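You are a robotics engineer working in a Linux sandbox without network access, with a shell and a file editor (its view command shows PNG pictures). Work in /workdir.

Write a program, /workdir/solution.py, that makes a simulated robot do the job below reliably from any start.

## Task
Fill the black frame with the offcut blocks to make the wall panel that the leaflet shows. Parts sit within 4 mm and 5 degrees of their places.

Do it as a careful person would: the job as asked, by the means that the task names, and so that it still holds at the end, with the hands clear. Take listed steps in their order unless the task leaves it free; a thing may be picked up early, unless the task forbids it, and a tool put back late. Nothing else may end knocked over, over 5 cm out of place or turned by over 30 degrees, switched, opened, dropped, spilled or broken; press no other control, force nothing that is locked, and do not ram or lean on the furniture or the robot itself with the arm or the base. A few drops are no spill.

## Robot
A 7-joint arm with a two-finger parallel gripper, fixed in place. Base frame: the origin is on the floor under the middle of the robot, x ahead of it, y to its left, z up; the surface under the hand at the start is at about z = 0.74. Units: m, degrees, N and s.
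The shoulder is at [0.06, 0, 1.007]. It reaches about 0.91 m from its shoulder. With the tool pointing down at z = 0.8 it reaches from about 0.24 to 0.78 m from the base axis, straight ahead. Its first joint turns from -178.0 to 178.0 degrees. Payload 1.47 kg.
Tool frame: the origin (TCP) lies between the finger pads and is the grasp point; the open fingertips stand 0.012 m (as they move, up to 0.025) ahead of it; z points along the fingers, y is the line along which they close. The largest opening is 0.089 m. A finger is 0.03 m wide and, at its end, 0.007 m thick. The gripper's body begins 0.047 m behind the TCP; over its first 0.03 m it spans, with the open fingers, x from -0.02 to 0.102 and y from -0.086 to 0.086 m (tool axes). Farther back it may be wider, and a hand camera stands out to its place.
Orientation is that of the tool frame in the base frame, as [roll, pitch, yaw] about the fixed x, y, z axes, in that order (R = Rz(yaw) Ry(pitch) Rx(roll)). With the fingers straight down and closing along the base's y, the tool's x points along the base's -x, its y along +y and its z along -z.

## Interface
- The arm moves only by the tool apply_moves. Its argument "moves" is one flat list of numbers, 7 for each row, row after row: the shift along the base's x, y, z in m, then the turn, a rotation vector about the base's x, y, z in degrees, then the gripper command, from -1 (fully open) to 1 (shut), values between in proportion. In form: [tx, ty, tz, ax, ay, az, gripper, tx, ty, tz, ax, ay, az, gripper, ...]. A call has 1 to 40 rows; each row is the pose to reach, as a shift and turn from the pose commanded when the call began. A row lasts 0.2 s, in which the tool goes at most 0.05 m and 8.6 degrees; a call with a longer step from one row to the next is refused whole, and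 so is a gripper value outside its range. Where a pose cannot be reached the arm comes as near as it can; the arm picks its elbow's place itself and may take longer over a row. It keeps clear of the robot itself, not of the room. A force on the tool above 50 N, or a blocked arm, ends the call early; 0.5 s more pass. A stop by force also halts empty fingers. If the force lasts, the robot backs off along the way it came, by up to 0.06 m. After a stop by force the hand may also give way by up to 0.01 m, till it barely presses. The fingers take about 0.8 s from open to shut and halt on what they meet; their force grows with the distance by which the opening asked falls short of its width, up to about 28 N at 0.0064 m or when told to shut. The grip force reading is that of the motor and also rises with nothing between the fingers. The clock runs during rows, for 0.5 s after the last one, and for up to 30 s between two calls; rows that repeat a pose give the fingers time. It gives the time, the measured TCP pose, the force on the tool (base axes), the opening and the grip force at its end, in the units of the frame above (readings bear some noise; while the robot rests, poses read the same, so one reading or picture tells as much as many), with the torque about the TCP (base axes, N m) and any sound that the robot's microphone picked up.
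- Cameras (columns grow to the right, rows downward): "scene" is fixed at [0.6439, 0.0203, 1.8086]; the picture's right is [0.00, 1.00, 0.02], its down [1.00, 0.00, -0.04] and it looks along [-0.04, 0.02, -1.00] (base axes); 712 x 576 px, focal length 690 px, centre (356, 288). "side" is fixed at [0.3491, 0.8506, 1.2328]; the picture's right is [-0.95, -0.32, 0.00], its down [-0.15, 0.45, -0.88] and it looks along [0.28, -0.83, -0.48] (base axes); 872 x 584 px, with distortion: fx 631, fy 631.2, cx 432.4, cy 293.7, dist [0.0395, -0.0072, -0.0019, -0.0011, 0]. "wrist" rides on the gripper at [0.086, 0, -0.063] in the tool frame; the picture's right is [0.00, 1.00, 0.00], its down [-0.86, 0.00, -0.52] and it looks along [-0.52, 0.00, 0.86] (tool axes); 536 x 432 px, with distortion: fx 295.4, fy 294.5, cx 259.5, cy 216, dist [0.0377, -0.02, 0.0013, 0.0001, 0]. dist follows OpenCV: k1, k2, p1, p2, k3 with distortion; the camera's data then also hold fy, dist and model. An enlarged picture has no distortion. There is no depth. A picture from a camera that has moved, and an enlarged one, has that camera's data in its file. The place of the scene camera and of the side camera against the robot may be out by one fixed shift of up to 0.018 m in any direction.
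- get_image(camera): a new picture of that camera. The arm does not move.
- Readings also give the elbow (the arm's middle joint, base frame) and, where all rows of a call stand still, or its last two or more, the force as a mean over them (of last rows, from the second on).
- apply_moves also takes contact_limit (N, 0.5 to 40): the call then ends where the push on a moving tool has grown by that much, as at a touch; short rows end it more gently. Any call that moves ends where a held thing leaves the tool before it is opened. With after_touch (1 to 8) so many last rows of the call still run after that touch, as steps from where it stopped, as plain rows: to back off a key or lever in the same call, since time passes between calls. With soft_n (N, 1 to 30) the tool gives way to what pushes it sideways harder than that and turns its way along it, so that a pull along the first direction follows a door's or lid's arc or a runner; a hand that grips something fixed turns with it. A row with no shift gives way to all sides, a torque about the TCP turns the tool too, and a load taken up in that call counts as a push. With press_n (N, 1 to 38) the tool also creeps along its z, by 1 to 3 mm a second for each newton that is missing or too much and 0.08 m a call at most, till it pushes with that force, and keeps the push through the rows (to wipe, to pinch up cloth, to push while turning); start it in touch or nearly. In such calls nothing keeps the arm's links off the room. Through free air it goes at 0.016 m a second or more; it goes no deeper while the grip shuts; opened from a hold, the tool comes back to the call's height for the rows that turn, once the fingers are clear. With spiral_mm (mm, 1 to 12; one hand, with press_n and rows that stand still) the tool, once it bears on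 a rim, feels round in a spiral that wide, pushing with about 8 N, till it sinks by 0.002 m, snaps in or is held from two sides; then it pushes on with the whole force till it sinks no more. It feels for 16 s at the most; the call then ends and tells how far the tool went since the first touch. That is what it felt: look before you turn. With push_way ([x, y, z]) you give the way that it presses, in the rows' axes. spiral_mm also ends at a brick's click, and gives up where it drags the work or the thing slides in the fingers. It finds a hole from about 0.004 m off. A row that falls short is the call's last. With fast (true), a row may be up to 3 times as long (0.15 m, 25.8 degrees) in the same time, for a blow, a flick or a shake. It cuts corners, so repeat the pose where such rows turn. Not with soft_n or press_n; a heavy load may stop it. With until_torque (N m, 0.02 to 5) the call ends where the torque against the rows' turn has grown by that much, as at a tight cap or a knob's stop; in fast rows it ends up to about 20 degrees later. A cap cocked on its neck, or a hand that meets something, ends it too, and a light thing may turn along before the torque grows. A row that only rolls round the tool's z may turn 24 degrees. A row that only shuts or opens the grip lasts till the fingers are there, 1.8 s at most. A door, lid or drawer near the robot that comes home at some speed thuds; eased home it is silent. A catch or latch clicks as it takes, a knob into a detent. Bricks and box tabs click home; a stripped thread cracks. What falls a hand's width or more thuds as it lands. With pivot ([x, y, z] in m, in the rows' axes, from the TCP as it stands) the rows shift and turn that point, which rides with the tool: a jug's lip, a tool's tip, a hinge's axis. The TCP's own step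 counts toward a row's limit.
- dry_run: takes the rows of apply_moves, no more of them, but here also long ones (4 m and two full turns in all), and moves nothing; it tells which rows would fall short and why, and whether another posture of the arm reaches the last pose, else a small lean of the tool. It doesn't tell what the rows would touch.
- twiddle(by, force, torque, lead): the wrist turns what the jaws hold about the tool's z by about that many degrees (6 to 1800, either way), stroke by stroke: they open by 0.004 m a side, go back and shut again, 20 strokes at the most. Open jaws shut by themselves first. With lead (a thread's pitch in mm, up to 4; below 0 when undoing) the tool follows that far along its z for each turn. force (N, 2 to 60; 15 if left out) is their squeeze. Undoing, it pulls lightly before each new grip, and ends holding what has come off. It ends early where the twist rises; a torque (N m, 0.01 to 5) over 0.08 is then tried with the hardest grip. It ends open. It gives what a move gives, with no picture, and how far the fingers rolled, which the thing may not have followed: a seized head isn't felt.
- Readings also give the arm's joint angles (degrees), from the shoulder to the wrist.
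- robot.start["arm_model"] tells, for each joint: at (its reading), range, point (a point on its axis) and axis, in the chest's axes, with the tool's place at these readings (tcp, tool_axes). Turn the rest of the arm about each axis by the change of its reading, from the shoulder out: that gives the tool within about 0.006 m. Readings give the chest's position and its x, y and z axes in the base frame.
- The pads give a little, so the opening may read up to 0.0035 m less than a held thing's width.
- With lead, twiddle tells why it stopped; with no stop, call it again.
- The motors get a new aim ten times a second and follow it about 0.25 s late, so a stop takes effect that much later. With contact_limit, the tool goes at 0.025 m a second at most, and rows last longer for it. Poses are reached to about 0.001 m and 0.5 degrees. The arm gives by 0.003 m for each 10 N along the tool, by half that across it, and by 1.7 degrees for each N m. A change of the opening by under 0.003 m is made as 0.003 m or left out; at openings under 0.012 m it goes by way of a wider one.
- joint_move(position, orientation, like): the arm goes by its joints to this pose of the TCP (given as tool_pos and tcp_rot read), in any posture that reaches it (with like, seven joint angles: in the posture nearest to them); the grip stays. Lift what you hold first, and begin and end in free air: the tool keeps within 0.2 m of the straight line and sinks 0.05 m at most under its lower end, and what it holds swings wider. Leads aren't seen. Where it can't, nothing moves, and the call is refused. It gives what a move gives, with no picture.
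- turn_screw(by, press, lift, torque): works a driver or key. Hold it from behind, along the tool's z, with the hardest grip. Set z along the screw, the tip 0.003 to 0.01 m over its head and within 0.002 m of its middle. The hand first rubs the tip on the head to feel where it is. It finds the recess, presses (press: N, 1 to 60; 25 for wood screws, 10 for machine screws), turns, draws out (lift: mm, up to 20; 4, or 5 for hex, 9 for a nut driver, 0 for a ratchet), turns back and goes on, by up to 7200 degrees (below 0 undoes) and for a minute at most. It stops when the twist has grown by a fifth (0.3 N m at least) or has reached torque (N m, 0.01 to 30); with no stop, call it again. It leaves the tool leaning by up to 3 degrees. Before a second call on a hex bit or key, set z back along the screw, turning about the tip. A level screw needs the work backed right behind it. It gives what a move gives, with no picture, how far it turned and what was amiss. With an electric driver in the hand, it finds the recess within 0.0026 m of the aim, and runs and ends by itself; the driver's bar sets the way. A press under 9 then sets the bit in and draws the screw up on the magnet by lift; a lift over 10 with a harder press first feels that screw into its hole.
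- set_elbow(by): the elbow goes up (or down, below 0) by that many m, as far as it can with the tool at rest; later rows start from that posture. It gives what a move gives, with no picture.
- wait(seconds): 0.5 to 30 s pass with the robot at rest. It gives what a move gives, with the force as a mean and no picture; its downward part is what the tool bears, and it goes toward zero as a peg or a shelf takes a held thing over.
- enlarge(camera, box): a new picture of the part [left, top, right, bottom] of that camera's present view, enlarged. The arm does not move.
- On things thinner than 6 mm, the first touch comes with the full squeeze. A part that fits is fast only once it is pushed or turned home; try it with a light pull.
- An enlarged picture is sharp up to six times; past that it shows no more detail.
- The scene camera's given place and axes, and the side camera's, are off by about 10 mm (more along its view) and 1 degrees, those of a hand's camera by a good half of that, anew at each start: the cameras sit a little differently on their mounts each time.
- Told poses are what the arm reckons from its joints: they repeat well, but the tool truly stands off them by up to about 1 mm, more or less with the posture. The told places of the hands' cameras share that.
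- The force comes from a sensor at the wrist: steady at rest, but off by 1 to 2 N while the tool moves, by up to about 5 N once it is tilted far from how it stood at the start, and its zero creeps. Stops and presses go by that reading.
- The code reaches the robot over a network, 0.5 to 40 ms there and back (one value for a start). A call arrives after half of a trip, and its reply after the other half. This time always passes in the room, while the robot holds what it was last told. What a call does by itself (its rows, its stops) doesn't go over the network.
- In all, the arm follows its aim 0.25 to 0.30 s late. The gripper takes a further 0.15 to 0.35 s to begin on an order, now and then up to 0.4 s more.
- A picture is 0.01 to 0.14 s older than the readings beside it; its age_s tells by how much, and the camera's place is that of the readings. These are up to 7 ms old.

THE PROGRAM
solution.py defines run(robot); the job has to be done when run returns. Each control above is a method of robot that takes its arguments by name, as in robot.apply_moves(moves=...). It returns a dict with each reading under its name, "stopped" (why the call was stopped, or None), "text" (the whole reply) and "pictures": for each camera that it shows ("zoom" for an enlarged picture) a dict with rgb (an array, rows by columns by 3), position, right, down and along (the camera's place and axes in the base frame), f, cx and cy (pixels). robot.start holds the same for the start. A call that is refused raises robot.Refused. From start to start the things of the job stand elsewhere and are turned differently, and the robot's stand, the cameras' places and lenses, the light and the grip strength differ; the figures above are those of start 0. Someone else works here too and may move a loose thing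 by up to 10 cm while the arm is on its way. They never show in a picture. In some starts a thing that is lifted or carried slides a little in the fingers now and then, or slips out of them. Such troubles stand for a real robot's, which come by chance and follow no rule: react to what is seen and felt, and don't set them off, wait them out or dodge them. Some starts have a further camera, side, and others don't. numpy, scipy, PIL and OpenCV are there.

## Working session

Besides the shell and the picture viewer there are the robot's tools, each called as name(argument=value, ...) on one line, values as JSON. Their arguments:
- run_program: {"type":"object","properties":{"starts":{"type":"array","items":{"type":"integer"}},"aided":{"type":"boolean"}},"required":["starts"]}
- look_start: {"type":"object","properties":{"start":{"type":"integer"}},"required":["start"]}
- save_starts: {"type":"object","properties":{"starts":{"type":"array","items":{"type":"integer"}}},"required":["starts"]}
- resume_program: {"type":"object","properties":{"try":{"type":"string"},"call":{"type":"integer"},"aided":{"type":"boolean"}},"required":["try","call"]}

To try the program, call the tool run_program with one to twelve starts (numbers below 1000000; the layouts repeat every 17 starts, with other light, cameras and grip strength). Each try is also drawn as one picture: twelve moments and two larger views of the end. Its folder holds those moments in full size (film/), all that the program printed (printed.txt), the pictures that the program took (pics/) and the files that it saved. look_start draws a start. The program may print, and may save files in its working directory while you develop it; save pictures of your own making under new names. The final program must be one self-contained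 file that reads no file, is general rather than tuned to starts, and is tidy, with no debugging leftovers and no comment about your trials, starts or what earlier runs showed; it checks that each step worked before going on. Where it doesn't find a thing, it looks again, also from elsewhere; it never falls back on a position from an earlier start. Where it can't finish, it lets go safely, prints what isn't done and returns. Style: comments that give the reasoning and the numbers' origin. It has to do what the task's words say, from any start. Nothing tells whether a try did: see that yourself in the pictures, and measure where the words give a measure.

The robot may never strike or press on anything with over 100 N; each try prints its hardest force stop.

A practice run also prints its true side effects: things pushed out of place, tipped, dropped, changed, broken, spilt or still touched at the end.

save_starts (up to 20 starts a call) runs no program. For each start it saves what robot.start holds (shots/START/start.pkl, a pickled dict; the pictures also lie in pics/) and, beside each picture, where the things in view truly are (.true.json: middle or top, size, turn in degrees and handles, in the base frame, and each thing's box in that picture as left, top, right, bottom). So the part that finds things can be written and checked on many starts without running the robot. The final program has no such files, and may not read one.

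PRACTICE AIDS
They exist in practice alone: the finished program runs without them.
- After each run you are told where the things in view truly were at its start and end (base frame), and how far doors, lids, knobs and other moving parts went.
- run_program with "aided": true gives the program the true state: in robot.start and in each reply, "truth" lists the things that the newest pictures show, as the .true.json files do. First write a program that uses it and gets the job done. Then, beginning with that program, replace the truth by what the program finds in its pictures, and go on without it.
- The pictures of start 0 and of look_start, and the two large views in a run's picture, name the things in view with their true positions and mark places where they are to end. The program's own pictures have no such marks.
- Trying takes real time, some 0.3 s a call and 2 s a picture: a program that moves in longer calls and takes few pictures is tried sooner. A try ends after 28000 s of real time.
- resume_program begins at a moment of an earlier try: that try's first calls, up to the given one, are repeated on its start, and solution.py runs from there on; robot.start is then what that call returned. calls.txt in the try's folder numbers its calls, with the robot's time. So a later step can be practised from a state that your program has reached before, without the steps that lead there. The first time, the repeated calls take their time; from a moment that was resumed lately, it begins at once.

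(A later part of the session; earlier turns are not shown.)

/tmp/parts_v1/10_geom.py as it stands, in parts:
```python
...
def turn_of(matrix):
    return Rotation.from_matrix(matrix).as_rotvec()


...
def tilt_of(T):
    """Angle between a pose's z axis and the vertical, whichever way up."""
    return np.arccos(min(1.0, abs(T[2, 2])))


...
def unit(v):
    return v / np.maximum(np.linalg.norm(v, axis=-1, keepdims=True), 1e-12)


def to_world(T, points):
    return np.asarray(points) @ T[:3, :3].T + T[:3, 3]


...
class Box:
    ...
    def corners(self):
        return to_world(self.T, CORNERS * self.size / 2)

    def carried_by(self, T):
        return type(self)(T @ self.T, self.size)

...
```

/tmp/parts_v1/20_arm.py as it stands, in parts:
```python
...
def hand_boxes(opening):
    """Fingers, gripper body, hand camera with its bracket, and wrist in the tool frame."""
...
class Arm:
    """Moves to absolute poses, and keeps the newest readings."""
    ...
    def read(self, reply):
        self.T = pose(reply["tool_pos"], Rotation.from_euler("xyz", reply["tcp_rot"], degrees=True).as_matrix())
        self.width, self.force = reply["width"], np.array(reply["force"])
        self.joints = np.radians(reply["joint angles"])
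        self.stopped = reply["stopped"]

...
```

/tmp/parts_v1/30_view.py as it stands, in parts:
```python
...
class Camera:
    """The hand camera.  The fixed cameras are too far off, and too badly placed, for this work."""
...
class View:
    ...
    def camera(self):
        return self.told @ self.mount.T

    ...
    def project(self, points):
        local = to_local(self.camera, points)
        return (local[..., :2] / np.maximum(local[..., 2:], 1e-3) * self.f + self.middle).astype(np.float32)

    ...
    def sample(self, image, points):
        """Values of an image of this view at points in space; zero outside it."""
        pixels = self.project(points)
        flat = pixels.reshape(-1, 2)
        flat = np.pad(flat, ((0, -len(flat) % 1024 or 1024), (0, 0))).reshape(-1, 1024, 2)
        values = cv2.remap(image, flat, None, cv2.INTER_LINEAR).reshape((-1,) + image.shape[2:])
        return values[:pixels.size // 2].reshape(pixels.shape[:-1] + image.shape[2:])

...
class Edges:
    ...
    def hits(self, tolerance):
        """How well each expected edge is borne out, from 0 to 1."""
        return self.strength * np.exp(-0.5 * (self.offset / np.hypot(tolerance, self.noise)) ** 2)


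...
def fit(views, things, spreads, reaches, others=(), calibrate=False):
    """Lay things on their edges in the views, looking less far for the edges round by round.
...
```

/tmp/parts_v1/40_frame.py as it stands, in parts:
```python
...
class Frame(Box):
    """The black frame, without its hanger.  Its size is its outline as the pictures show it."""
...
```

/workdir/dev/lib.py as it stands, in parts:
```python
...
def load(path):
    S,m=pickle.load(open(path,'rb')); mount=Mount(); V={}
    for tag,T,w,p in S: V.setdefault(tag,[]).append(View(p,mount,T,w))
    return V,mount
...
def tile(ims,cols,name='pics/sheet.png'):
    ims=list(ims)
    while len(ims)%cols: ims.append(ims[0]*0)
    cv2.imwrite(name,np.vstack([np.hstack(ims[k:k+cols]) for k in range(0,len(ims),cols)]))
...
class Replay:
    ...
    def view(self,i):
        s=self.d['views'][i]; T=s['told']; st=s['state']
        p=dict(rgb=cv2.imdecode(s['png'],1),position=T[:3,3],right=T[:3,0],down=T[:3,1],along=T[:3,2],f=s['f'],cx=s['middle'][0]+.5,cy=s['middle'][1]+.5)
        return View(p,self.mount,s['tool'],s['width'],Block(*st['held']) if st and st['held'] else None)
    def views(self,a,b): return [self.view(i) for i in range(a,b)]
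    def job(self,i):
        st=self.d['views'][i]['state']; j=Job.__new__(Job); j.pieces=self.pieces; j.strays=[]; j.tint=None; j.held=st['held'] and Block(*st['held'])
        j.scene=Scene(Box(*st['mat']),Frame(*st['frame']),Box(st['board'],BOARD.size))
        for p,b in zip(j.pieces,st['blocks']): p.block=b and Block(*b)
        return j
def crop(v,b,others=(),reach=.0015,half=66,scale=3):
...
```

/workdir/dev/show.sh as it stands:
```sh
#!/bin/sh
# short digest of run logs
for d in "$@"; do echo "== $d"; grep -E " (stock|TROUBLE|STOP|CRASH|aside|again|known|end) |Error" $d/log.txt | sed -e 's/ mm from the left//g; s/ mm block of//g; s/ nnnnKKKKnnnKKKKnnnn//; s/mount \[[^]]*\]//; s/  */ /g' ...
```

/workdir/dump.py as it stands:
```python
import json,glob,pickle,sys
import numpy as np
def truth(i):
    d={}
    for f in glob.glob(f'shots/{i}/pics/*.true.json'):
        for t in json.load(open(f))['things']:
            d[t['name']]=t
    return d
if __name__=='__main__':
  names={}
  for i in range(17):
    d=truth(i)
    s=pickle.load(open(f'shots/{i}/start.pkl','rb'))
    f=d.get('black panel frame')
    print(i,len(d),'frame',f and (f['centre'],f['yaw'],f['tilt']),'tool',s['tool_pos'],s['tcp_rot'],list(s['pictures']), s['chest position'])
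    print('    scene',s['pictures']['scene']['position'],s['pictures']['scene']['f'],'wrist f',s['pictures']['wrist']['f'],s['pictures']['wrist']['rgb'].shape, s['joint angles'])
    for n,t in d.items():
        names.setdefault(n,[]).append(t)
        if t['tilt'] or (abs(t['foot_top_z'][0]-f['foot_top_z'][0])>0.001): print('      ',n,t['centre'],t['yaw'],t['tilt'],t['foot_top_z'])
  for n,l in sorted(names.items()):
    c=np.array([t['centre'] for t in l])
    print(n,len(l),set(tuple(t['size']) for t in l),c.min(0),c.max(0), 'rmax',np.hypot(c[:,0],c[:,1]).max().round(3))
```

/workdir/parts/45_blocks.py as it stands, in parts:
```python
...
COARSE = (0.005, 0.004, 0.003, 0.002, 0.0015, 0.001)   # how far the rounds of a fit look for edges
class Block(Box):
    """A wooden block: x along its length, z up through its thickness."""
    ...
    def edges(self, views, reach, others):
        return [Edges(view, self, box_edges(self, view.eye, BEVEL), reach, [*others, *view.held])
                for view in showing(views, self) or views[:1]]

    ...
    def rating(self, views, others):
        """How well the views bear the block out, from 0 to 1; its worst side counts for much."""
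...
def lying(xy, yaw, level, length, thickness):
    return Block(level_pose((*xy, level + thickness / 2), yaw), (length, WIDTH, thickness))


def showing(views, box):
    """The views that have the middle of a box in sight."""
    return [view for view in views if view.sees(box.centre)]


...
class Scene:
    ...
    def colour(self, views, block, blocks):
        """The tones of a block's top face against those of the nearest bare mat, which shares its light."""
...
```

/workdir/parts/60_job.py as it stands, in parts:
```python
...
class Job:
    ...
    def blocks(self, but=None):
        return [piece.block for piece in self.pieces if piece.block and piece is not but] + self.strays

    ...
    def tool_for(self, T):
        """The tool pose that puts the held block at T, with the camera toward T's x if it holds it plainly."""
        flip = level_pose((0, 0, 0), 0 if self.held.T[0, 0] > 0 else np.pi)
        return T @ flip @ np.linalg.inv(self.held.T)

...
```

```bash
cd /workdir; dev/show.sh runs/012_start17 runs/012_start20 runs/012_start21
```

```text
== runs/012_start17
 173 69 v23 stock frame [660.83 31. 760. ] -89.94 [313.16 221.16 16. ] missing [] strays [] leaning [(48, 15)]
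 192 112 v24 TROUBLE the fingers did not close on the thin 96 row 1, 0
 222 153 v38 known the thin 96 row 1, 0 0.14 d [ 1.4 0.79 -0.05] [0. 0. 2.] t16.6
 232 153 v38 stock frame [660.97 30.92 760. ] -89.98 [313.16 221.16 16. ] missing [] strays [] leaning [(48, 16)]
 252 184 v41 aside -0.24 [700.83 315. 760.35]
 290 226 v47 aside 0.52 [700.83 300. 761. ]
 310 249 v49 again 0.24 [-1.1 0. 2.6]
 331 273 v52 again -0.027 [-1.9 -0.1 3.5]
 352 296 v55 again 6.42 [-0.2 2.1 0.4]
 361 303 v56 again 6.42 [ 0.1 0.9 -0.4]
 440 383 v68 aside -0.17 [700.83 315. 760.28]
 482 432 v73 again 0.014 [ 0.1 0.2 -0.8]
 549 500 v82 again 0.044 [-0.1 -0.2 -0.6]
 581 541 v97 stock frame [661.17 31.16 760. ] -89.93 [313.16 221.16 16. ] missing [] strays [] leaning [(48, 15)]
 622 586 v103 aside 0.76 [ 730.83 -195. 768. ]
 670 644 v111 TROUBLE there is no free place on the mat
 682 651 v112 TROUBLE there is no free place on the mat
 764 703 v126 stock frame [661.42 31.11 760. ] -89.93 [313.16 221.16 16. ] missing [] strays [] leaning [(48, 16)]
 780 743 v127 TROUBLE the fingers met something on the way down to the thick 48 row 2, 240
 810 785 v141 known the thin 96 row 5, 72 0.48 d [-0.62 0.6 -0.62] [0. 0. 0.02] t16.3
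 811 785 v141 stock frame [661.4 30.84 760. ] -89.97 [313.16 221.16 16. ] missing [] strays [] leaning [(48, 16)]
 827 807 v143 TROUBLE there is no free place on the mat
 836 813 v144 TROUBLE there is no free place on the mat
 875 863 v158 known the thick 72 row 2, 168 0.54 d [-0.16 -0.08 -0. ] [-0. -0. 0.03] t30.0
 911 863 v158 stock frame [661.23 31.17 760. ] -89.93 [313.16 221.16 16. ] missing ['the thick 48 row 2, 240'] strays [] leaning []
 911 863 v158 TROUBLE the thick 48 row 2, 240 is not to be seen
 1004 933 v172 stock frame [661.29 31.21 760. ] -89.91 [313.16 221.16 16. ] missing [] strays [] leaning [(48, 16)]
 1030 977 v174 TROUBLE there is no free place on the mat
 1041 983 v175 TROUBLE there is no free place on the mat
 1098 1032 v189 stock frame [661.33 31.19 760. ] -89.94 [313.16 221.16 16. ] missing [] strays [] leaning [(48, 15)]
 1113 1064 v190 TROUBLE the fingers met something on the way down to the thick 48 row 2, 240
 1145 1108 v204 known the thick 72 row 2, 168 0.55 d [ 0.21 -0. 0.1 ] [-0. 0. 0.03] t30.2
 1146 1108 v204 stock frame [661.32 30.97 760. ] -89.91 [313.16 221.16 16. ] missing [] strays [] leaning [(48, 16)]
 1174 1140 v207 aside -0.38 [640.83 405. 767.94]
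 1217 1186 v212 again -0.60 [-5.1 -1.2 2.3]
 1302 1287 v236 known the thin 96 row 5, 72 0.48 d [ 0.3 0.63 -0.44] [-0. 0. 0.05] t16.6
 1302 1287 v236 stock frame [661.64 31.46 760. ] -90.00 [313.16 221.16 16. ] missing [] strays [] leaning []
 1302 1287 v236 end 19
== runs/012_start20
 170 72 v23 stock frame [609.43 -19.34 760. ] -89.97 [313.37 221.37 16. ] missing ['the thin 72 row 1, 216'] strays [[517.0, -246.0, 761.0, np.float64(0.072)]] leaning [(120, 24)]
 170 72 v23 TROUBLE the thin 72 row 1, 216 is not to be seen
 297 140 v37 stock frame [609.35 -19.44 760. ] -89.98 [313.37 221.37 16. ] missing [] strays [] leaning [(120, 23)]
 319 183 v38 TROUBLE the fingers did not close on the thin 72 row 1, 216
 349 227 v52 known the thin 72 row 1, 216 0.14 d [ 1.02 0.34 -0.05] [-0. 0. 2.83] t17.9
 358 227 v52 stock frame [609.44 -19.51 760. ] -89.99 [313.37 221.37 16. ] missing ['the thin 72 row 1, 216'] strays [[462.0, -246.0, 761.0, np.float64(0.072)]] leaning [(120, 24)]
 358 227 v52 TROUBLE the thin 72 row 1, 216 is not to be seen
 502 278 v66 stock frame [609.42 -19.34 760. ] -89.96 [313.37 221.37 16. ] missing ['the thin 72 row 1, 216'] strays [[462.0, -246.0, 761.0, np.float64(0.072)]] leaning [(120, 25)]
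 502 278 v66 TROUBLE the thin 72 row 1, 216 is not to be seen
 556 348 v80 stock frame [609.36 -19.52 760. ] -89.95 [313.37 221.37 16. ] missing [] strays [] leaning [(120, 23)]
 653 466 v95 aside 2.31 [709.43 279.66 760.38]
 706 528 v104 aside -0.87 [ 454.43 -335.34 760.93]
 740 563 v109 TROUBLE the frame is no longer where it was
 748 572 v111 aside 0.088 [ 454.43 -125.34 760.27]
 781 613 v125 stock frame [608.97 -19.62 760. ] -89.97 [313.37 221.37 16. ] missing [] strays [] leaning []
 889 744 v151 stock frame [609.05 -19.68 760. ] -89.89 [313.37 221.37 16. ] missing [] strays [] leaning []
 909 769 v154 aside 1.15 [709.43 264.66 768. ]
 969 833 v163 aside 0.75 [ 589.43 -365.34 768. ]
 980 846 v164 STOP stopped in row 7: the held thing left the tool; the commanded pose is now the measured one [-11. 35. -20. 89. 14. 58. 55.]
 980 846 v164 TROUBLE the arm stopped on its way (stopped in row 7: the held thing left the tool; the commanded pose is now the measured one)
 1049 883 v178 stock frame [608.82 -19.7 760. ] -89.89 [313.37 221.37 16. ] missing [] strays [] leaning []
 1092 948 v182 STOP stopped in row 4: the held thing left the tool; the commanded pose is now the measured one [ -8. 58. -22. 50. 19. 74. 45.]
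 1092 948 v182 TROUBLE the arm stopped on its way (stopped in row 4: the held thing left the tool; the commanded pose is now the measured one)
 1129 986 v196 stock frame [608.87 -19.87 760. ] -89.97 [313.37 221.37 16. ] missing [] strays [] leaning []
 1178 1046 v203 aside 7.60 [ 574.43 -215.34 768. ]
 1219 1088 v208 again 4.43 [ 0.3 -0.2 -1. ]
 1227 1095 v209 again 4.35 [ 0.4 -0.2 -0.7]
 1235 1102 v210 again 3.80 [ 0.2 -0.1 -0.4]
 1244 1110 v211 again 2.02 [-0.2 -0.3 -0.1]
 1311 1192 v232 known the thin 96 row 1, 0 0.54 d [-0.45 0.06 0.09] [-0. 0. -0.03] t16.8
 1311 1192 v232 known the thin 48 row 1, 96 0.48 d [-0.14 0.33 0. ] [-0. 0. -0.18] t18.0
 1311 1192 v232 known the thin 72 row 1, 144 0.48 d [-0.22 0.05 0.13] [-0. 0. -0.06] t17.3
 1311 1192 v232 known the thin 72 row 1, 216 0.49 d [-0.7 -0.02 -0. ] [-0. 0. -0.29] t18.0
 1313 1192 v232 stock frame [609. -19.66 760. ] -89.95 [313.37 221.37 16. ] missing [] strays [] leaning []
 1313 1192 v232 end 19
== runs/012_start21
 186 74 v23 stock frame [459.3 -21.38 760. ] -90.02 [313.22 221.22 16. ] missing [] strays [] leaning [(48, 22)]
 334 256 v43 again 0.013 [-0.5 -0.2 0.3]
 449 387 v70 known the thin 72 row 1, 216 0.50 d [-2.41 -1.27 0.06] [0. 0. 0.31] t18.0
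 451 387 v70 known the thin 96 row 5, 72 0.47 d [-0.47 -0.54 -0.76] [ 0. -0. -0.34] t16.0
 451 387 v70 known the thin 48 row 5, 168 0.44 d [-3.16 0.6 -0.1 ] [ 0. 0. -0.22] t17.8
 451 387 v70 stock frame [457.77 -22.59 760. ] -90.19 [313.22 221.22 16. ] missing [] strays [] leaning [(48, 22)]
 599 547 v91 aside 1.74 [304.3 112.62 767.44]
 663 631 v111 known the thin 96 row 1, 0 0.46 d [ 0.13 0.21 -0.13] [-0. 0. -0.07] t17.0
 663 631 v111 known the thin 48 row 1, 96 0.49 d [-0.13 0.37 0. ] [-0. -0. 0.37] t18.0
 663 631 v111 known the thin 72 row 1, 216 0.47 d [0.19 0.6 0. ] [-0. 0. 0.05] t18.0
 663 631 v111 known the thick 48 row 2, 0 0.47 d [ 0.86 -0.16 -0.21] [0. 0. 0.63] t30.5
 663 631 v111 known the thick 120 row 2, 48 0.44 d [ 0.58 0. -0.2 ] [ 0. 0. -0.02] t31.6
 664 631 v111 known the thick 72 row 2, 168 0.41 d [ 0.3 -0.19 0.18] [-0. 0. -1.91] t31.6
 664 631 v111 known the thick 96 row 4, 0 0.48 d [-0.47 0.69 0. ] [ 0. -0. -1.54] t32.0
 665 631 v111 stock frame [457.97 -22.55 760. ] -90.24 [313.22 221.22 16. ] missing [] strays [] leaning []
 665 631 v111 end 19
```

```bash
cd /workdir; W=170 dev/show.sh runs/012_start23 | head -40
```

```text
== runs/012_start23
 187 72 v23 stock frame [564.22 -28.58 760. ] -168.98 [312.52 220.52 16. ] missing [] strays [] leaning []
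 339 257 v44 aside 1.85 [712.22 282.42 760.45]
 392 313 v52 TROUBLE the frame is no longer where it was
 401 322 v54 aside -0.63 [577.22 132.42 760.45]
 433 363 v68 known the thin 48 row 1, 96 0.52 d [ 0.09 -0.16 0. ] [ 0. -0. -0.19] t18.0
 434 363 v68 known the thin 72 row 3, 120 0.31 d [-1.02 -0.04 0. ] [ 0. 0. -0.03] t18.0
 493 363 v68 stock frame [564.84 -28.37 760. ] -168.97 [312.52 220.52 16. ] missing ['the thin 72 row 3, 120'] strays [] leaning []
 493 363 v68 TROUBLE the thin 72 row 3, 120 is not to be seen
 539 433 v82 known the thin 48 row 1, 96 0.48 d [-0.77 -0.11 0. ] [-0. 0. -0.06] t18.0
 594 433 v82 stock frame [564.25 -28.54 760. ] -169.02 [312.52 220.52 16. ] missing [] strays [] leaning [(72, 28)]
 619 479 v83 STOP stopped in row 1: the held thing left the tool; the commanded pose is now the measured one [-24. 20. 22. 122. -16. 39. 87.]
 619 479 v83 TROUBLE the fingers did not close on the thin 72 row 3, 120
 644 518 v97 known the thin 48 row 1, 96 0.51 d [0.63 0.12 0. ] [-0. -0. -0.27] t18.0
 646 518 v97 known the thin 96 row 3, 192 0.54 d [ 0.96 -0.31 0.17] [-0. 0. 0.22] t17.1
 647 518 v97 stock frame [564.69 -28.46 760. ] -168.99 [312.52 220.52 16. ] missing [] strays [] leaning [(72, 28)]
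 657 537 v98 TROUBLE the fingers did not close on the thin 72 row 3, 120
 685 577 v112 known the thin 48 row 1, 96 0.53 d [ 0.13 -0.1 0. ] [-0. 0. 0.37] t18.0
 686 577 v112 known the thin 72 row 3, 120 0.49 d [1.79 2.54 3.13] [ 3.38 0.78 -0.25] t17.1
 686 577 v112 known the thin 96 row 3, 192 0.43 d [ 0.29 -0.03 0.04] [-0. -0. -0.17] t17.1
 687 577 v112 stock frame [565.03 -28.36 760. ] -168.98 [312.52 220.52 16. ] missing [] strays [] leaning [(72, 29)]
 701 598 v113 STOP stopped in row 3: the held thing left the tool; the commanded pose is now the measured one [-19. 20. 17. 123. -14. 39. 86.]
 701 598 v113 TROUBLE the fingers did not close on the thin 72 row 3, 120
 733 637 v127 known the thin 48 row 1, 96 0.53 d [-0.23 0.27 0. ] [-0. -0. 0.19] t18.0
 734 637 v127 stock frame [564.67 -28.62 760. ] -168.98 [312.52 220.52 16. ] missing [] strays [] leaning [(72, 29)]
 746 655 v128 TROUBLE the fingers did not close on the thin 72 row 3, 120
 775 694 v142 known the thin 48 row 1, 96 0.53 d [-0.03 -0.27 0. ] [-0. -0. -0.6] t18.0
 776 694 v142 stock frame [565.01 -28.42 760. ] -168.98 [312.52 220.52 16. ] missing [] strays [] leaning [(72, 29)]
 788 714 v143 STOP stopped in row 3: the held thing left the tool; the commanded pose is now the measured one [-21. 20. 18. 123. -16. 39. 88.]
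 788 714 v143 TROUBLE the fingers did not close on the thin 72 row 3, 120
 817 752 v157 known the thin 48 row 1, 96 0.52 d [0.32 0.03 0. ] [-0. 0. 0.23] t18.0
 817 752 v157 known the thin 72 row 3, 120 0.51 d [2.56 2.66 4.36] [ 3.54 0.41 -0.1 ] t17.2
 817 752 v157 known the thin 96 row 3, 192 0.45 d [ 0.76 -0.1 -0.01] [-0. -0. -0.09] t17.1
 818 752 v157 stock frame [565.42 -28.3 760. ] -168.97 [312.52 220.52 16. ] missing [] strays [] leaning [(72, 29)]
 831 772 v158 STOP stopped in row 2: the held thing left the tool; the commanded pose is now the measured one [-20. 20. 17. 122. -11. 39. 83.]
 831 772 v158 TROUBLE the fingers did not close on the thin 72 row 3, 120
 861 811 v172 known the thin 48 row 1, 96 0.52 d [-0.39 0.01 0. ] [-0. -0. -0.2] t18.0
 863 811 v172 stock frame [565.14 -28.47 760. ] -168.98 [312.52 220.52 16. ] missing [] strays [] leaning [(72, 30)]
 880 832 v173 STOP stopped in row 3: the held thing left the tool; the commanded pose is now the measured one [-23. 19. 20. 124. -15. 38. 88.]
 880 832 v173 TROUBLE the fingers did not close on the thin 72 row 3, 120
```

```bash
cd /workdir; f(){ awk -v a=$2 -v b=$3 '{v=substr($3,2)+0} v>=a&&v<=b' runs/$1/log.txt | sed -e 's/ mm from the left//g; s/ mm block of//g; s/  */ /g' | cut -d' ' -f4- | cut -c1-150; }; grep -m1 stock runs/012_start17/log.txt | cut -c1-120; f 012_start17 42 57
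```

```text
  173    69 v23  stock mount [-1.72 -0.95  2.9   8.04  7.69 -4.54] frame [660.83  31.   760.  ] -89.94 [313.16 221.16  1
v42 look 0.83 d [ 0.27 -0.63 -0. ] [-0. -0. -0.45] t16.7
v42 held 0.036 0.000 [ 0.13 0. 24.66]
v43 in hand 0.79 d [-0.17 -1.15 0.17] [ 0. -0.25 -0.1 ] t16.7
v43 frame 0.68 [0.27 0.73 4.02] d [-0.22 -0.42 -0. ] [ 0. -0. -0.] t16.0
v43 down 0.090 [ 0.2 -0.1 -0.1] [-0.04 -0.4 0.17]
v43 pushed [ 0.1 -1.9 -0.3] [2.51 0.06 0.57]
v44 frame 0.66 [0.25 0.35 3.18] d [ 0.01 0.22 -0. ] [ 0. -0. 0.04] t16.0
v44 placed 0.67 [-1.26 -0.17] -0.056
v44 lay the thin 48 row 1, 96 -1.00
v45 look 0.82 d [-0.22 0.31 0.09] [ 0. -0. -0.03] t18.0
v45 held 0.048 0.47 [-0.15 0. 20.8 ]
v46 in hand 0.62 d [-0. -0.36 0.3 ] [0.03 0.05 0.27] t18.0
v47 in hand 0.63 d [-0. 0.32 0.32] [ 0.05 -0.05 -0.04] t18.0
v47 aside 0.52 [700.83 300. 761. ]
v47 lay the thin 48 row 1, 96 -1.00
v48 look 0.85 d [-0.32 -0.39 0. ] [-0. 0. -0.11] t18.0
v48 held 0.036 0.000 [-0.06 0. 24. ]
v49 in hand 0.46 d [ 1.9 -0.51 0.04] [ 0. 0.66 -0.01] t18.0
v49 frame 0.54 [1.8 0.36 3.87] d [ 0.39 -0. 0. ] [ 0. -0. 0.02] t16.0
v49 neighbour 0.67 d [0.53 0.11 0.04] [0. 0. 0.04] t16.9
v49 down 5.55 [-0.2 0.1 -0.9] [0.2 0.15 5.57]
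v49 again 0.24 [-1.1 0. 2.6]
v49 pushed [-3.8 -2.4 3.9] [ 0.23 -0.15 0.15]
v50 frame 0.51 [1.59 0.33 3.59] d [-0.19 0.38 -0. ] [-0. 0. -0.13] t16.0
v50 neighbour 0.67 d [-0.06 0.48 0.07] [-0. 0. 0.12] t17.1
v50 placed 0.76 [1.04 0.13] 0.12
v50 lay the thin 72 row 1, 144 -1.00
v51 look 0.80 d [-0.17 0.02 0.09] [ 0. 0. -0.26] t16.2
v51 held 0.036 0.000 [-1.02 0. 23.89]
v52 in hand 0.77 d [-0.01 -0.67 0.48] [ 0. 0. -0.05] t16.2
v52 frame 0.75 [1.02 0.52 8.17] d [-0.41 -0.23 -0. ] [-0. 0. 0.01] t16.0
v52 neighbour 0.86 d [ 0.02 -0.01 0. ] [-0. 0. -0.03] t18.0
v52 down 5.47 [ 0.1 0.2 -0.8] [-0.17 0.03 5.48]
v52 again -0.027 [-1.9 -0.1 3.5]
v52 pushed [-3. -2.6 3.3] [-0.07 -0.17 -0.02]
v53 frame 0.69 [0.89 0.41 4.55] d [0.19 0.73 0. ] [ 0. 0. -0.21] t16.0
v53 neighbour 0.85 d [0.39 0.38 0. ] [-0. 0. 0.21] t18.0
v53 placed 0.68 [3.3 0. ] 0.22
v53 lay the thin 72 row 1, 216 -1.00
v54 look 0.87 d [-0.18 -0.2 0. ] [0. 0. 0.05] t18.0
v54 held 0.036 0.000 [-0.72 0. 22.5 ]
v55 in hand 0.69 d [-0.07 -0.68 0.5 ] [ 0. 0.07 -0.03] t18.0
v55 frame 0.67 [0.69 0.75 8.87] d [0.93 0.05 0. ] [-0. -0. -0.] t16.0
v55 neighbour 0.67 d [ 1.26 -0.02 0.15] [-0. 0. 0.05] t16.6
v55 down 6.24 [-0.3 0.6 -0.3] [ 1.34 -0.02 6.29]
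v55 again 6.42 [-0.2 2.1 0.4]
v56 in hand 0.80 d [0.33 0.02 0.08] [ 0. -0.23 0.03] t18.0
v56 frame 0.72 [0.57 0.6 8.13] d [-0.21 0.13 -0. ] [-0. 0. 0.03] t16.0
v56 neighbour 0.67 d [1.95 0.36 0.08] [0. 0. 0.04] t16.7
v56 down 6.22 [ 0.2 0.6 -0.6] [0.36 0.21 6.28]
v56 again 6.42 [ 0.1 0.9 -0.4]
v57 in hand 0.64 d [-0.4 -0.25 0.13] [ 0. -0.03 0.01] t18.0
v57 frame 0.71 [0.7 0.7 8.54] d [ 0.21 -0.01 0. ] [-0. 0. -0.07] t16.0
v57 neighbour 0.67 d [ 0.13 -0.27 0.02] [-0. -0. 0.05] t16.8
v57 down 7.05 [0.5 0.5 0. ] [-0.68 -0.35 7.31]
```

```bash
cd /workdir; cat >> dev/lib.py <<'EOF'
def overlay(v,things,others=(),reach=.0015,scale=2,gamma=.6):
    im=cv2.resize(v.rgb[:,:,::-1].copy(),None,fx=scale,fy=scale,interpolation=cv2.INTER_CUBIC); im=(255*(im/255.)**gamma).astype(np.uint8)
    for b in things:
        for e in b.edges([v],reach,[o for o in others if o is not b]):
            for p,q,k,h in zip(v.project(e.points),v.project(e.points+e.normals*e.offset[:,None]*5),e.prior,e.hits(.0008)):
                if k==1:
                    a,c=(tuple(((u+.5)*scale).astype(int)) for u in (p,q))
                    cv2.line(im,a,c,(255,0,255)); cv2.circle(im,a,2,(0,255,0) if h>.6 else (0,0,255),-1)
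    return im
EOF
cat > dev/r2.py <<'EOF'
exec(open('dev/lib.py').read())
R=Replay(sys.argv[1]); i=int(sys.argv[2]); j=R.job(i); v=R.view(i)
things=[]
if j.held:
    v.held=[]; (b,),_=fit([v],[j.held.carried_by(v.tool)],[Block.HELD],(0.007,)+COARSE); im0=overlay(v,[b]); v.held=[b]
(f,),d=fit([v],[j.scene.frame],[Frame.NUDGED],COARSE[1:],j.blocks())
im=overlay(v,[f],j.blocks())
if j.held: m=(im0!=overlay(v,[])).any(axis=2); im[m]=im0[m]
for y in (-.099,-.061,-.059,-.021,-.019,.019,.021,.059,.061,.099):
    for u in v.project(to_world(f.T,[(x,y,.008-(.0015 if abs(y)<.09 else 0)) for x in np.arange(-.14,.15,.02)])):
        if abs(u).max()<3000: cv2.circle(im,tuple(((u+.5)*2).astype(int)),1,(255,255,0),-1)
cv2.imwrite('pics/sheet.png',im)
EOF
python3 dev/r2.py runs/012_start17 52
```

```text
(no output)
```

View /workdir/pics/sheet.png

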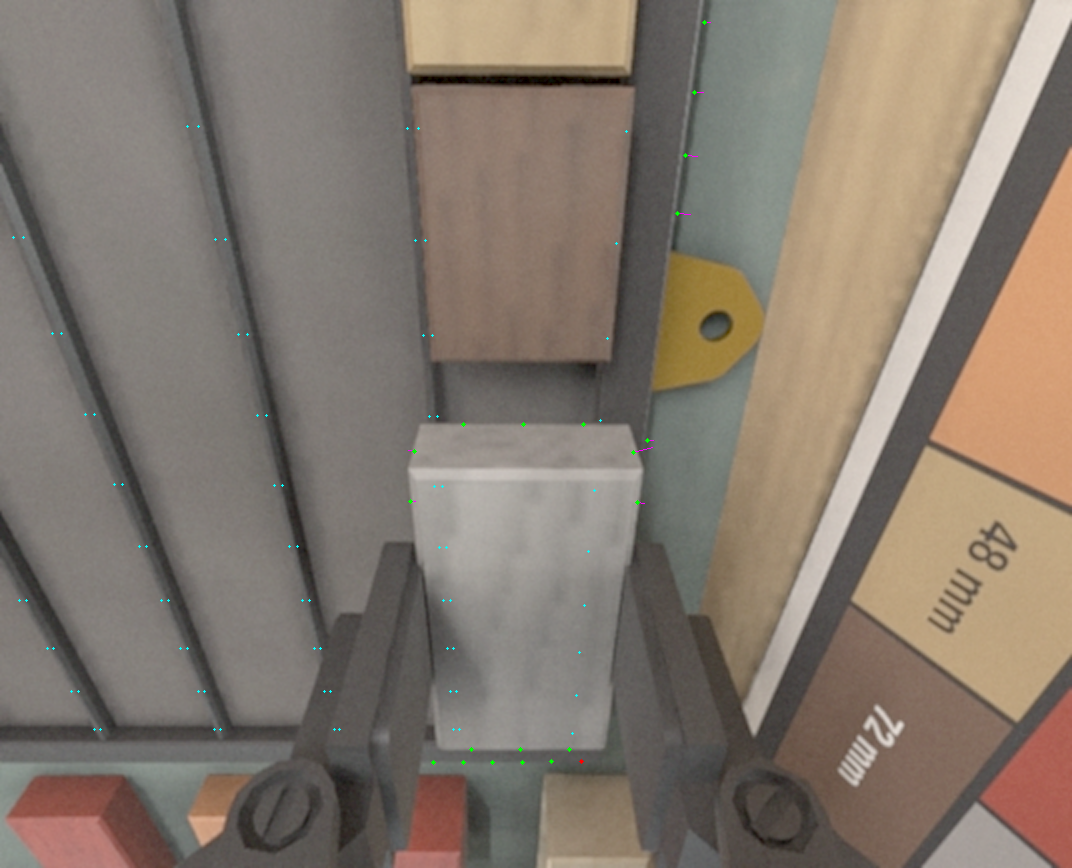

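```bash
cd /workdir; cat > dev/r3.py <<'EOF'
exec(open('dev/lib.py').read())
ims=[]
for run,i in (('011_start8',37),('012_start20',95+6),('012_start21',37),('012_start23',52)):
    R=Replay('runs/'+run); 
    while not R.d['views'][i]['state']['held']: i+=1
    v=R.view(i); im=(255*(v.rgb[:,:,::-1]/255.)**.7).astype(np.uint8); cv2.putText(im,run+' %d'%i,(5,20),0,.6,(0,255,255),2); ims.append(cv2.resize(im,(536,432)))
tile(ims,2)
EOF
python3 dev/r3.py
```

```text
(no output)
```

View /workdir/pics/sheet.png

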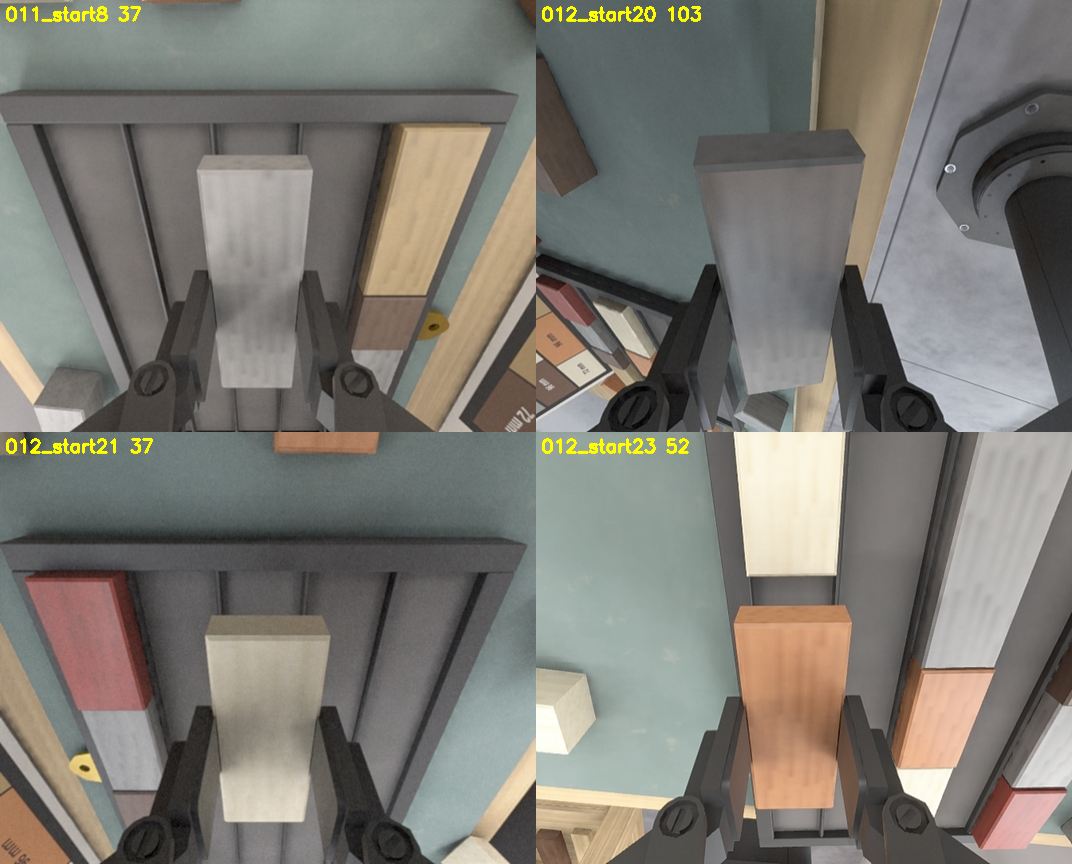

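```bash
cd /workdir; cat > dev/r4.py <<'EOF'
exec(open('dev/lib.py').read())
R=Replay('runs/012_start23'); j=R.job(68); V=R.views(55,69); p=j.pieces[9]; o=j.blocks(but=p)
b=p.block; S=showing(V,b); print(len(S),[round(math.dist(v.eye,b.centre),2) for v in S], b.rating(V,o))
S.sort(key=lambda v:math.dist(v.eye,b.centre))
tile([crop(v,b,o,half=56) for v in S[:6]],3)
EOF
python3 dev/r4.py
```

```text
8 [0.47, 0.32, 0.3, 0.56, 0.46, 0.37, 0.3, 0.26] 0.35549750044563133
```

View /workdir/pics/sheet.png

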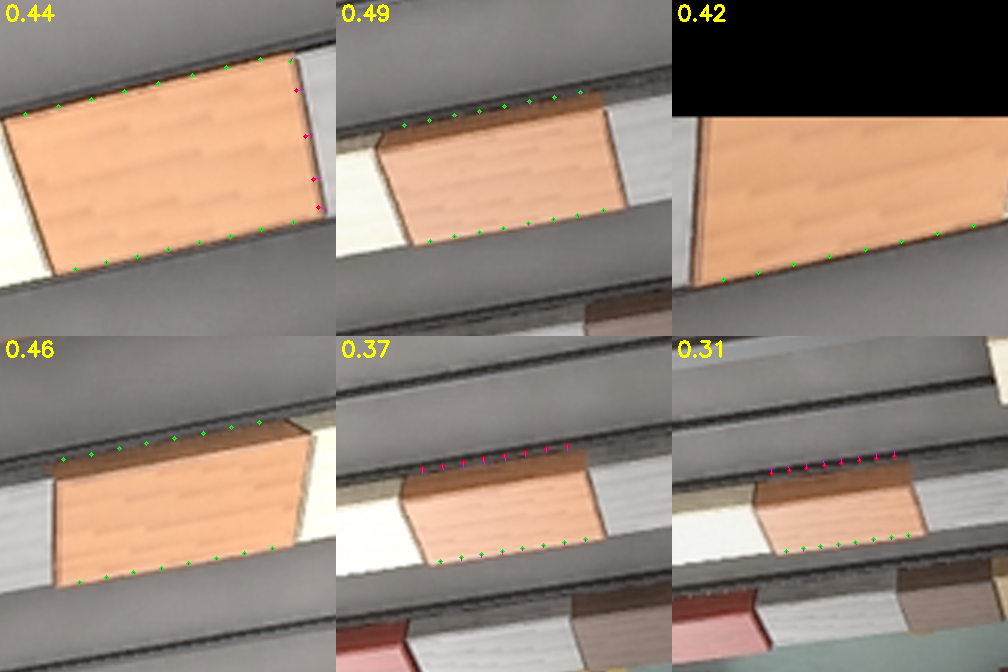

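```bash
cd /workdir; grep colours runs/012_start*/log.txt | sed 's/  */ /g' | cut -c6-170 | awk 'NR%3==1' | head -14; cat > dev/r5.py <<'EOF'
exec(open('dev/lib.py').read())
R=Replay('runs/012_start20'); j=R.job(38); V=R.views(6,20)
np.set_printoptions(precision=2)
for k in (3,4,9,13,1,6):
    p=j.pieces[k]; b=p.block
    print(k,'printed',p.colour,'measured',j.scene.colour(V,b,j.blocks()),b.centre)
b=j.pieces[3].block
for v in showing(V,b): print(round(math.dist(v.eye,b.centre),2),unit(v.eye-b.centre),j.scene.colour([v],b,j.blocks()),v.sample(v.light,to_world(b.T,[(0,0,.009)]))-12)
EOF
python3 dev/r5.py
```

```text
012_start17/log.txt: 173 69 v23 colours [0.07 0.03 0.11 0.12 0.2 0.14 0.06 0.08 0.13 0.06 0.12 0.08 0.1 0.29 0.1 0.07 0.08 0.06 0.03]
012_start17/log.txt: 764 703 v126 colours [0.13 0.03 0.11 0.12 0.17 0.12 0.06 0.08 0.16 0.09 0.13 0.02 0.1 0.3 0.1 0.13 0.09 0.09 0.02]
012_start17/log.txt: 1004 933 v172 colours [0.14 0.02 0.11 0.12 0.17 0.13 0.07 0.08 0.15 0.09 0.13 0.02 0.09 0.29 0.1 0.12 0.09 0.09 0.03]
012_start17/log.txt: 1302 1287 v236 colours [0.14 0.02 0.11 0.14 0.16 0.13 0.07 0.06 0.19 0.1 0.13 0.03 0.13 0.14 0.09 0.14 0.11 0.1 0.02]
012_start20/log.txt: 358 227 v52 colours [0.05 0.03 0.08 0.12 0.12 0.13 0.07 0.14 0.08 0.1 0.06 0.06 0.17 0.08 0.1 0.04 0.05 0.07]
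012_start20/log.txt: 781 613 v125 colours [0.05 0.06 0.07 0.14 0.09 0.12 0.1 0.09 0.1 0.08 0.11 0.06 0.06 0.17 0.09 0.1 0.05 0.05 0.11]
012_start20/log.txt: 1129 986 v196 colours [0.08 0.07 0.06 0.18 0.1 0.09 0.14 0.06 0.14 0.07 0.11 0.04 0.07 0.16 0.08 0.11 0.07 0.03 0.12]
012_start21/log.txt: 451 387 v70 colours [0.04 0.04 0.08 0.14 0.21 0.1 0.03 0.03 0.1 0.05 0.11 0.11 0.07 0.12 0.09 0.1 0.09 0.04 0.1 ]
012_start23/log.txt: 493 363 v68 colours [0.1 0.05 0.09 0.3 0.15 0.19 0.1 0.03 0.16 0.07 0.06 0.11 0.17 0.11 0.16 0.07 0.03 0.07]
012_start23/log.txt: 687 577 v112 colours [0.1 0.05 0.09 0.3 0.15 0.19 0.11 0.02 0.16 0.11 0.07 0.05 0.12 0.18 0.11 0.16 0.07 0.03 0.07]
012_start23/log.txt: 818 752 v157 colours [0.1 0.04 0.09 0.3 0.14 0.2 0.11 0.03 0.17 0.12 0.04 0.05 0.1 0.17 0.11 0.17 0.07 0.03 0.07]
012_start23/log.txt: 1003 930 v202 colours [0.1 0.05 0.09 0.3 0.14 0.19 0.11 0.02 0.16 0.09 0.08 0.05 0.1 0.18 0.11 0.17 0.07 0.03 0.07]
012_start23/log.txt: 1196 1144 v246 colours [0.09 0.05 0.09 0.29 0.15 0.19 0.1 0.02 0.16 0.12 0.07 0.05 0.11 0.18 0.11 0.16 0.07 0.03 0.07]
3 printed [1.94 0.81 0.53] measured [0.01 0.62 0.33] [ 0.52 -0.25  0.76]
4 printed [1.99 0.81 0.54] measured [-0.03  0.76  0.43] [ 0.72 -0.22  0.77]
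9 printed [2.12 0.39 0.56] measured [0.15 0.48 0.45] [ 0.58 -0.25  0.76]
13 printed [1.95 0.79 0.52] measured [-0.01  0.73  0.41] [0.52 0.34 0.77]
1 printed [1.95 0.24 0.27] measured [-0.09  0.32  0.23] [0.65 0.4  0.76]
6 printed [1.93 0.22 0.24] measured [-0.    0.27  0.19] [ 0.58 -0.35  0.77]
0.38 [ 0.23 -0.49  0.84] [0.03 0.58 0.28] [[113.72  70.16  70.22]]
0.37 [ 0.34 -0.37  0.87] [0.01 0.62 0.32] [[105.78  61.78  61.46]]
0.34 [ 0.37 -0.04  0.93] [-0.05  0.72  0.4 ] [[97.25 50.25 47.25]]
0.78 [0.05 0.91 0.41] [0.08 0.48 0.24] [[102.02  69.17  68.17]]
0.67 [0.06 0.88 0.48] [0.04 0.56 0.29] [[106.11  66.42  64.68]]
0.56 [0.06 0.82 0.57] [0.01 0.6  0.33] [[103.36  60.34  58.34]]
0.47 [0.07 0.73 0.68] [-0.02  0.63  0.35] [[100.75  57.75  55.31]]
0.39 [0.08 0.56 0.82] [-0.04  0.68  0.38] [[102.53  56.16  52.16]]
0.33 [0.08 0.28 0.96] [-0.07  0.74  0.43] [[99.77 50.85 47.86]]
```

```bash
cd /workdir; f(){ awk -v a=$2 -v b=$3 '{v=substr($3,2)+0} v>=a&&v<=b' runs/$1/log.txt | sed -e 's/ mm from the left//g; s/ mm block of//g; s/  */ /g' | cut -d' ' -f4- | cut -c1-150; }; f 012_start17 110 112 | tail -6;  f 012_start17 127 127; f 012_start17 142 144; f 012_start17 173 175; f 012_start17 190 190;  f 012_start17 205 207
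cat >> dev/lib.py <<'EOF'
def dry_job(R,i,start=0):
    j=R.job(i); st=pickle.load(open(f'/workdir/shots/{start%17}/start.pkl','rb'))
    class Rob: pass
    r=Rob(); r.start=st; j.arm=Arm(r); s=R.d['views'][i]; j.arm.T=s['tool']; j.arm.aim=s['tool'].copy(); j.arm.width=j.arm.opening=s['width']; j.camera=Camera.__new__(Camera); j.camera.mount=R.mount
    return j
EOF
cat > dev/r6.py <<'EOF'
exec(open('dev/lib.py').read())
R=Replay('runs/012_start17')
ims=[]
for i in (110,111,127,206):
    j=dry_job(R,i,17); v=R.view(i); print(i,np.degrees(tilt_of(v.tool)),v.tool[:3,3])
    if j.held:
        print(' held',j.held.T[:3,3]*1000,np.degrees(turn_of(j.held.T[:3,:3]@np.diag([1,-1,-1]))))
        T=j.tool_for(lying((.6,.3),0,.752,.048,.032).T); print(' lowest finger corner',[round(b.carried_by(T).corners()[:,2].min()-.752,4) for b in hand_boxes(.05)])
        v.held=[]; ims.append(overlay(v,[j.held.carried_by(v.tool)],scale=1))
    else: ims.append(overlay(v,[j.pieces[7].block],scale=1))
tile(ims,2)
EOF
python3 dev/r6.py
```

```text
v110 look 0.72 d [ 2.28 1.24 -0.14] [ 0.92 -1.83 -3.33] t32.0
v110 held 0.036 0.87 [ 5.69 0. 28.8 ]
v111 in hand 0.51 d [-1.89 -1.07 -0.64] [-0.19 -0.94 0.16] t31.9
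v111 TROUBLE there is no free place on the mat
v112 in hand 0.51 d [ 0.48 -0.17 -0.21] [ 0.08 -0.69 0.1 ] t31.8
v112 TROUBLE there is no free place on the mat
v127 look 0.87 d [ 1.82 0.28 -2.75] [ 1.12 -6.32 -0.55] t31.6
v127 TROUBLE the fingers met something on the way down to the thick 48 row 2, 240
v142 look 0.75 d [ 1.85 0.28 -0.07] [ 0.74 -0.56 -0.09] t32.0
v142 held 0.036 0.87 [ 6.06 0. 29.01]
v143 in hand 0.51 d [-0.69 -1.11 -0.73] [-0.12 -1.32 0.29] t31.9
v143 TROUBLE there is no free place on the mat
v144 in hand 0.51 d [ 0.26 0.13 -0.36] [ 0.06 -0.92 0.29] t31.8
v144 TROUBLE there is no free place on the mat
v173 look 0.75 d [1.85 0.03 0.08] [ 1.01 -0.18 0.1 ] t31.7
v173 held 0.036 0.87 [ 5.71 0. 29.06]
v174 in hand 0.51 d [-0.48 -1.01 -0.22] [ 0.06 -0.71 0.14] t31.7
v174 TROUBLE there is no free place on the mat
v175 in hand 0.51 d [ 0.16 0.16 -0.44] [ 0.03 -0.16 0.32] t31.6
v175 TROUBLE there is no free place on the mat
v190 look 0.86 d [ 1.94 0.35 -2.23] [ 0.86 -6.58 -0.53] t31.7
v190 TROUBLE the fingers met something on the way down to the thick 48 row 2, 240
v205 look 0.72 d [ 2.32 0.01 -0.23] [ 0.97 -0.52 0.05] t32.0
v205 held 0.036 0.87 [ 6.14 0. 29.63]
v206 in hand 0.51 d [-0.39 -0.83 -0.85] [ 0.35 -0.83 0.28] t31.9
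v207 in hand 0.51 d [ 0.26 -0.38 -0.29] [ 0.12 -0.05 -0.17] t31.9
v207 aside -0.38 [640.83 405. 767.94]
v207 lay the thick 48 row 2, 240 -1.00
110 35.60780025197529 [0.785 0.286 0.836]
111 33.525831585133886 [0.815 0.277 0.858]
 held [ 5.693  0.    28.801] [ 0.005 50.035  0.008]
 lowest finger corner [np.float64(0.013), np.float64(0.0162), np.float64(0.0387), np.float64(0.013), np.float64(0.0162), np.float64(0.0387), np.float64(0.0499), np.float64(0.0558), np.float64(-0.0107), np.float64(0.0892)]
127 34.615303060238794 [0.789 0.286 0.835]
206 33.90012986594473 [0.817 0.278 0.858]
 held [ 6.143  0.    29.627] [-0.136 49.964 -0.275]
 lowest finger corner [np.float64(0.0139), np.float64(0.0171), np.float64(0.0396), np.float64(0.0139), np.float64(0.0171), np.float64(0.0396), np.float64(0.0508), np.float64(0.0568), np.float64(-0.0096), np.float64(0.0903)]
```

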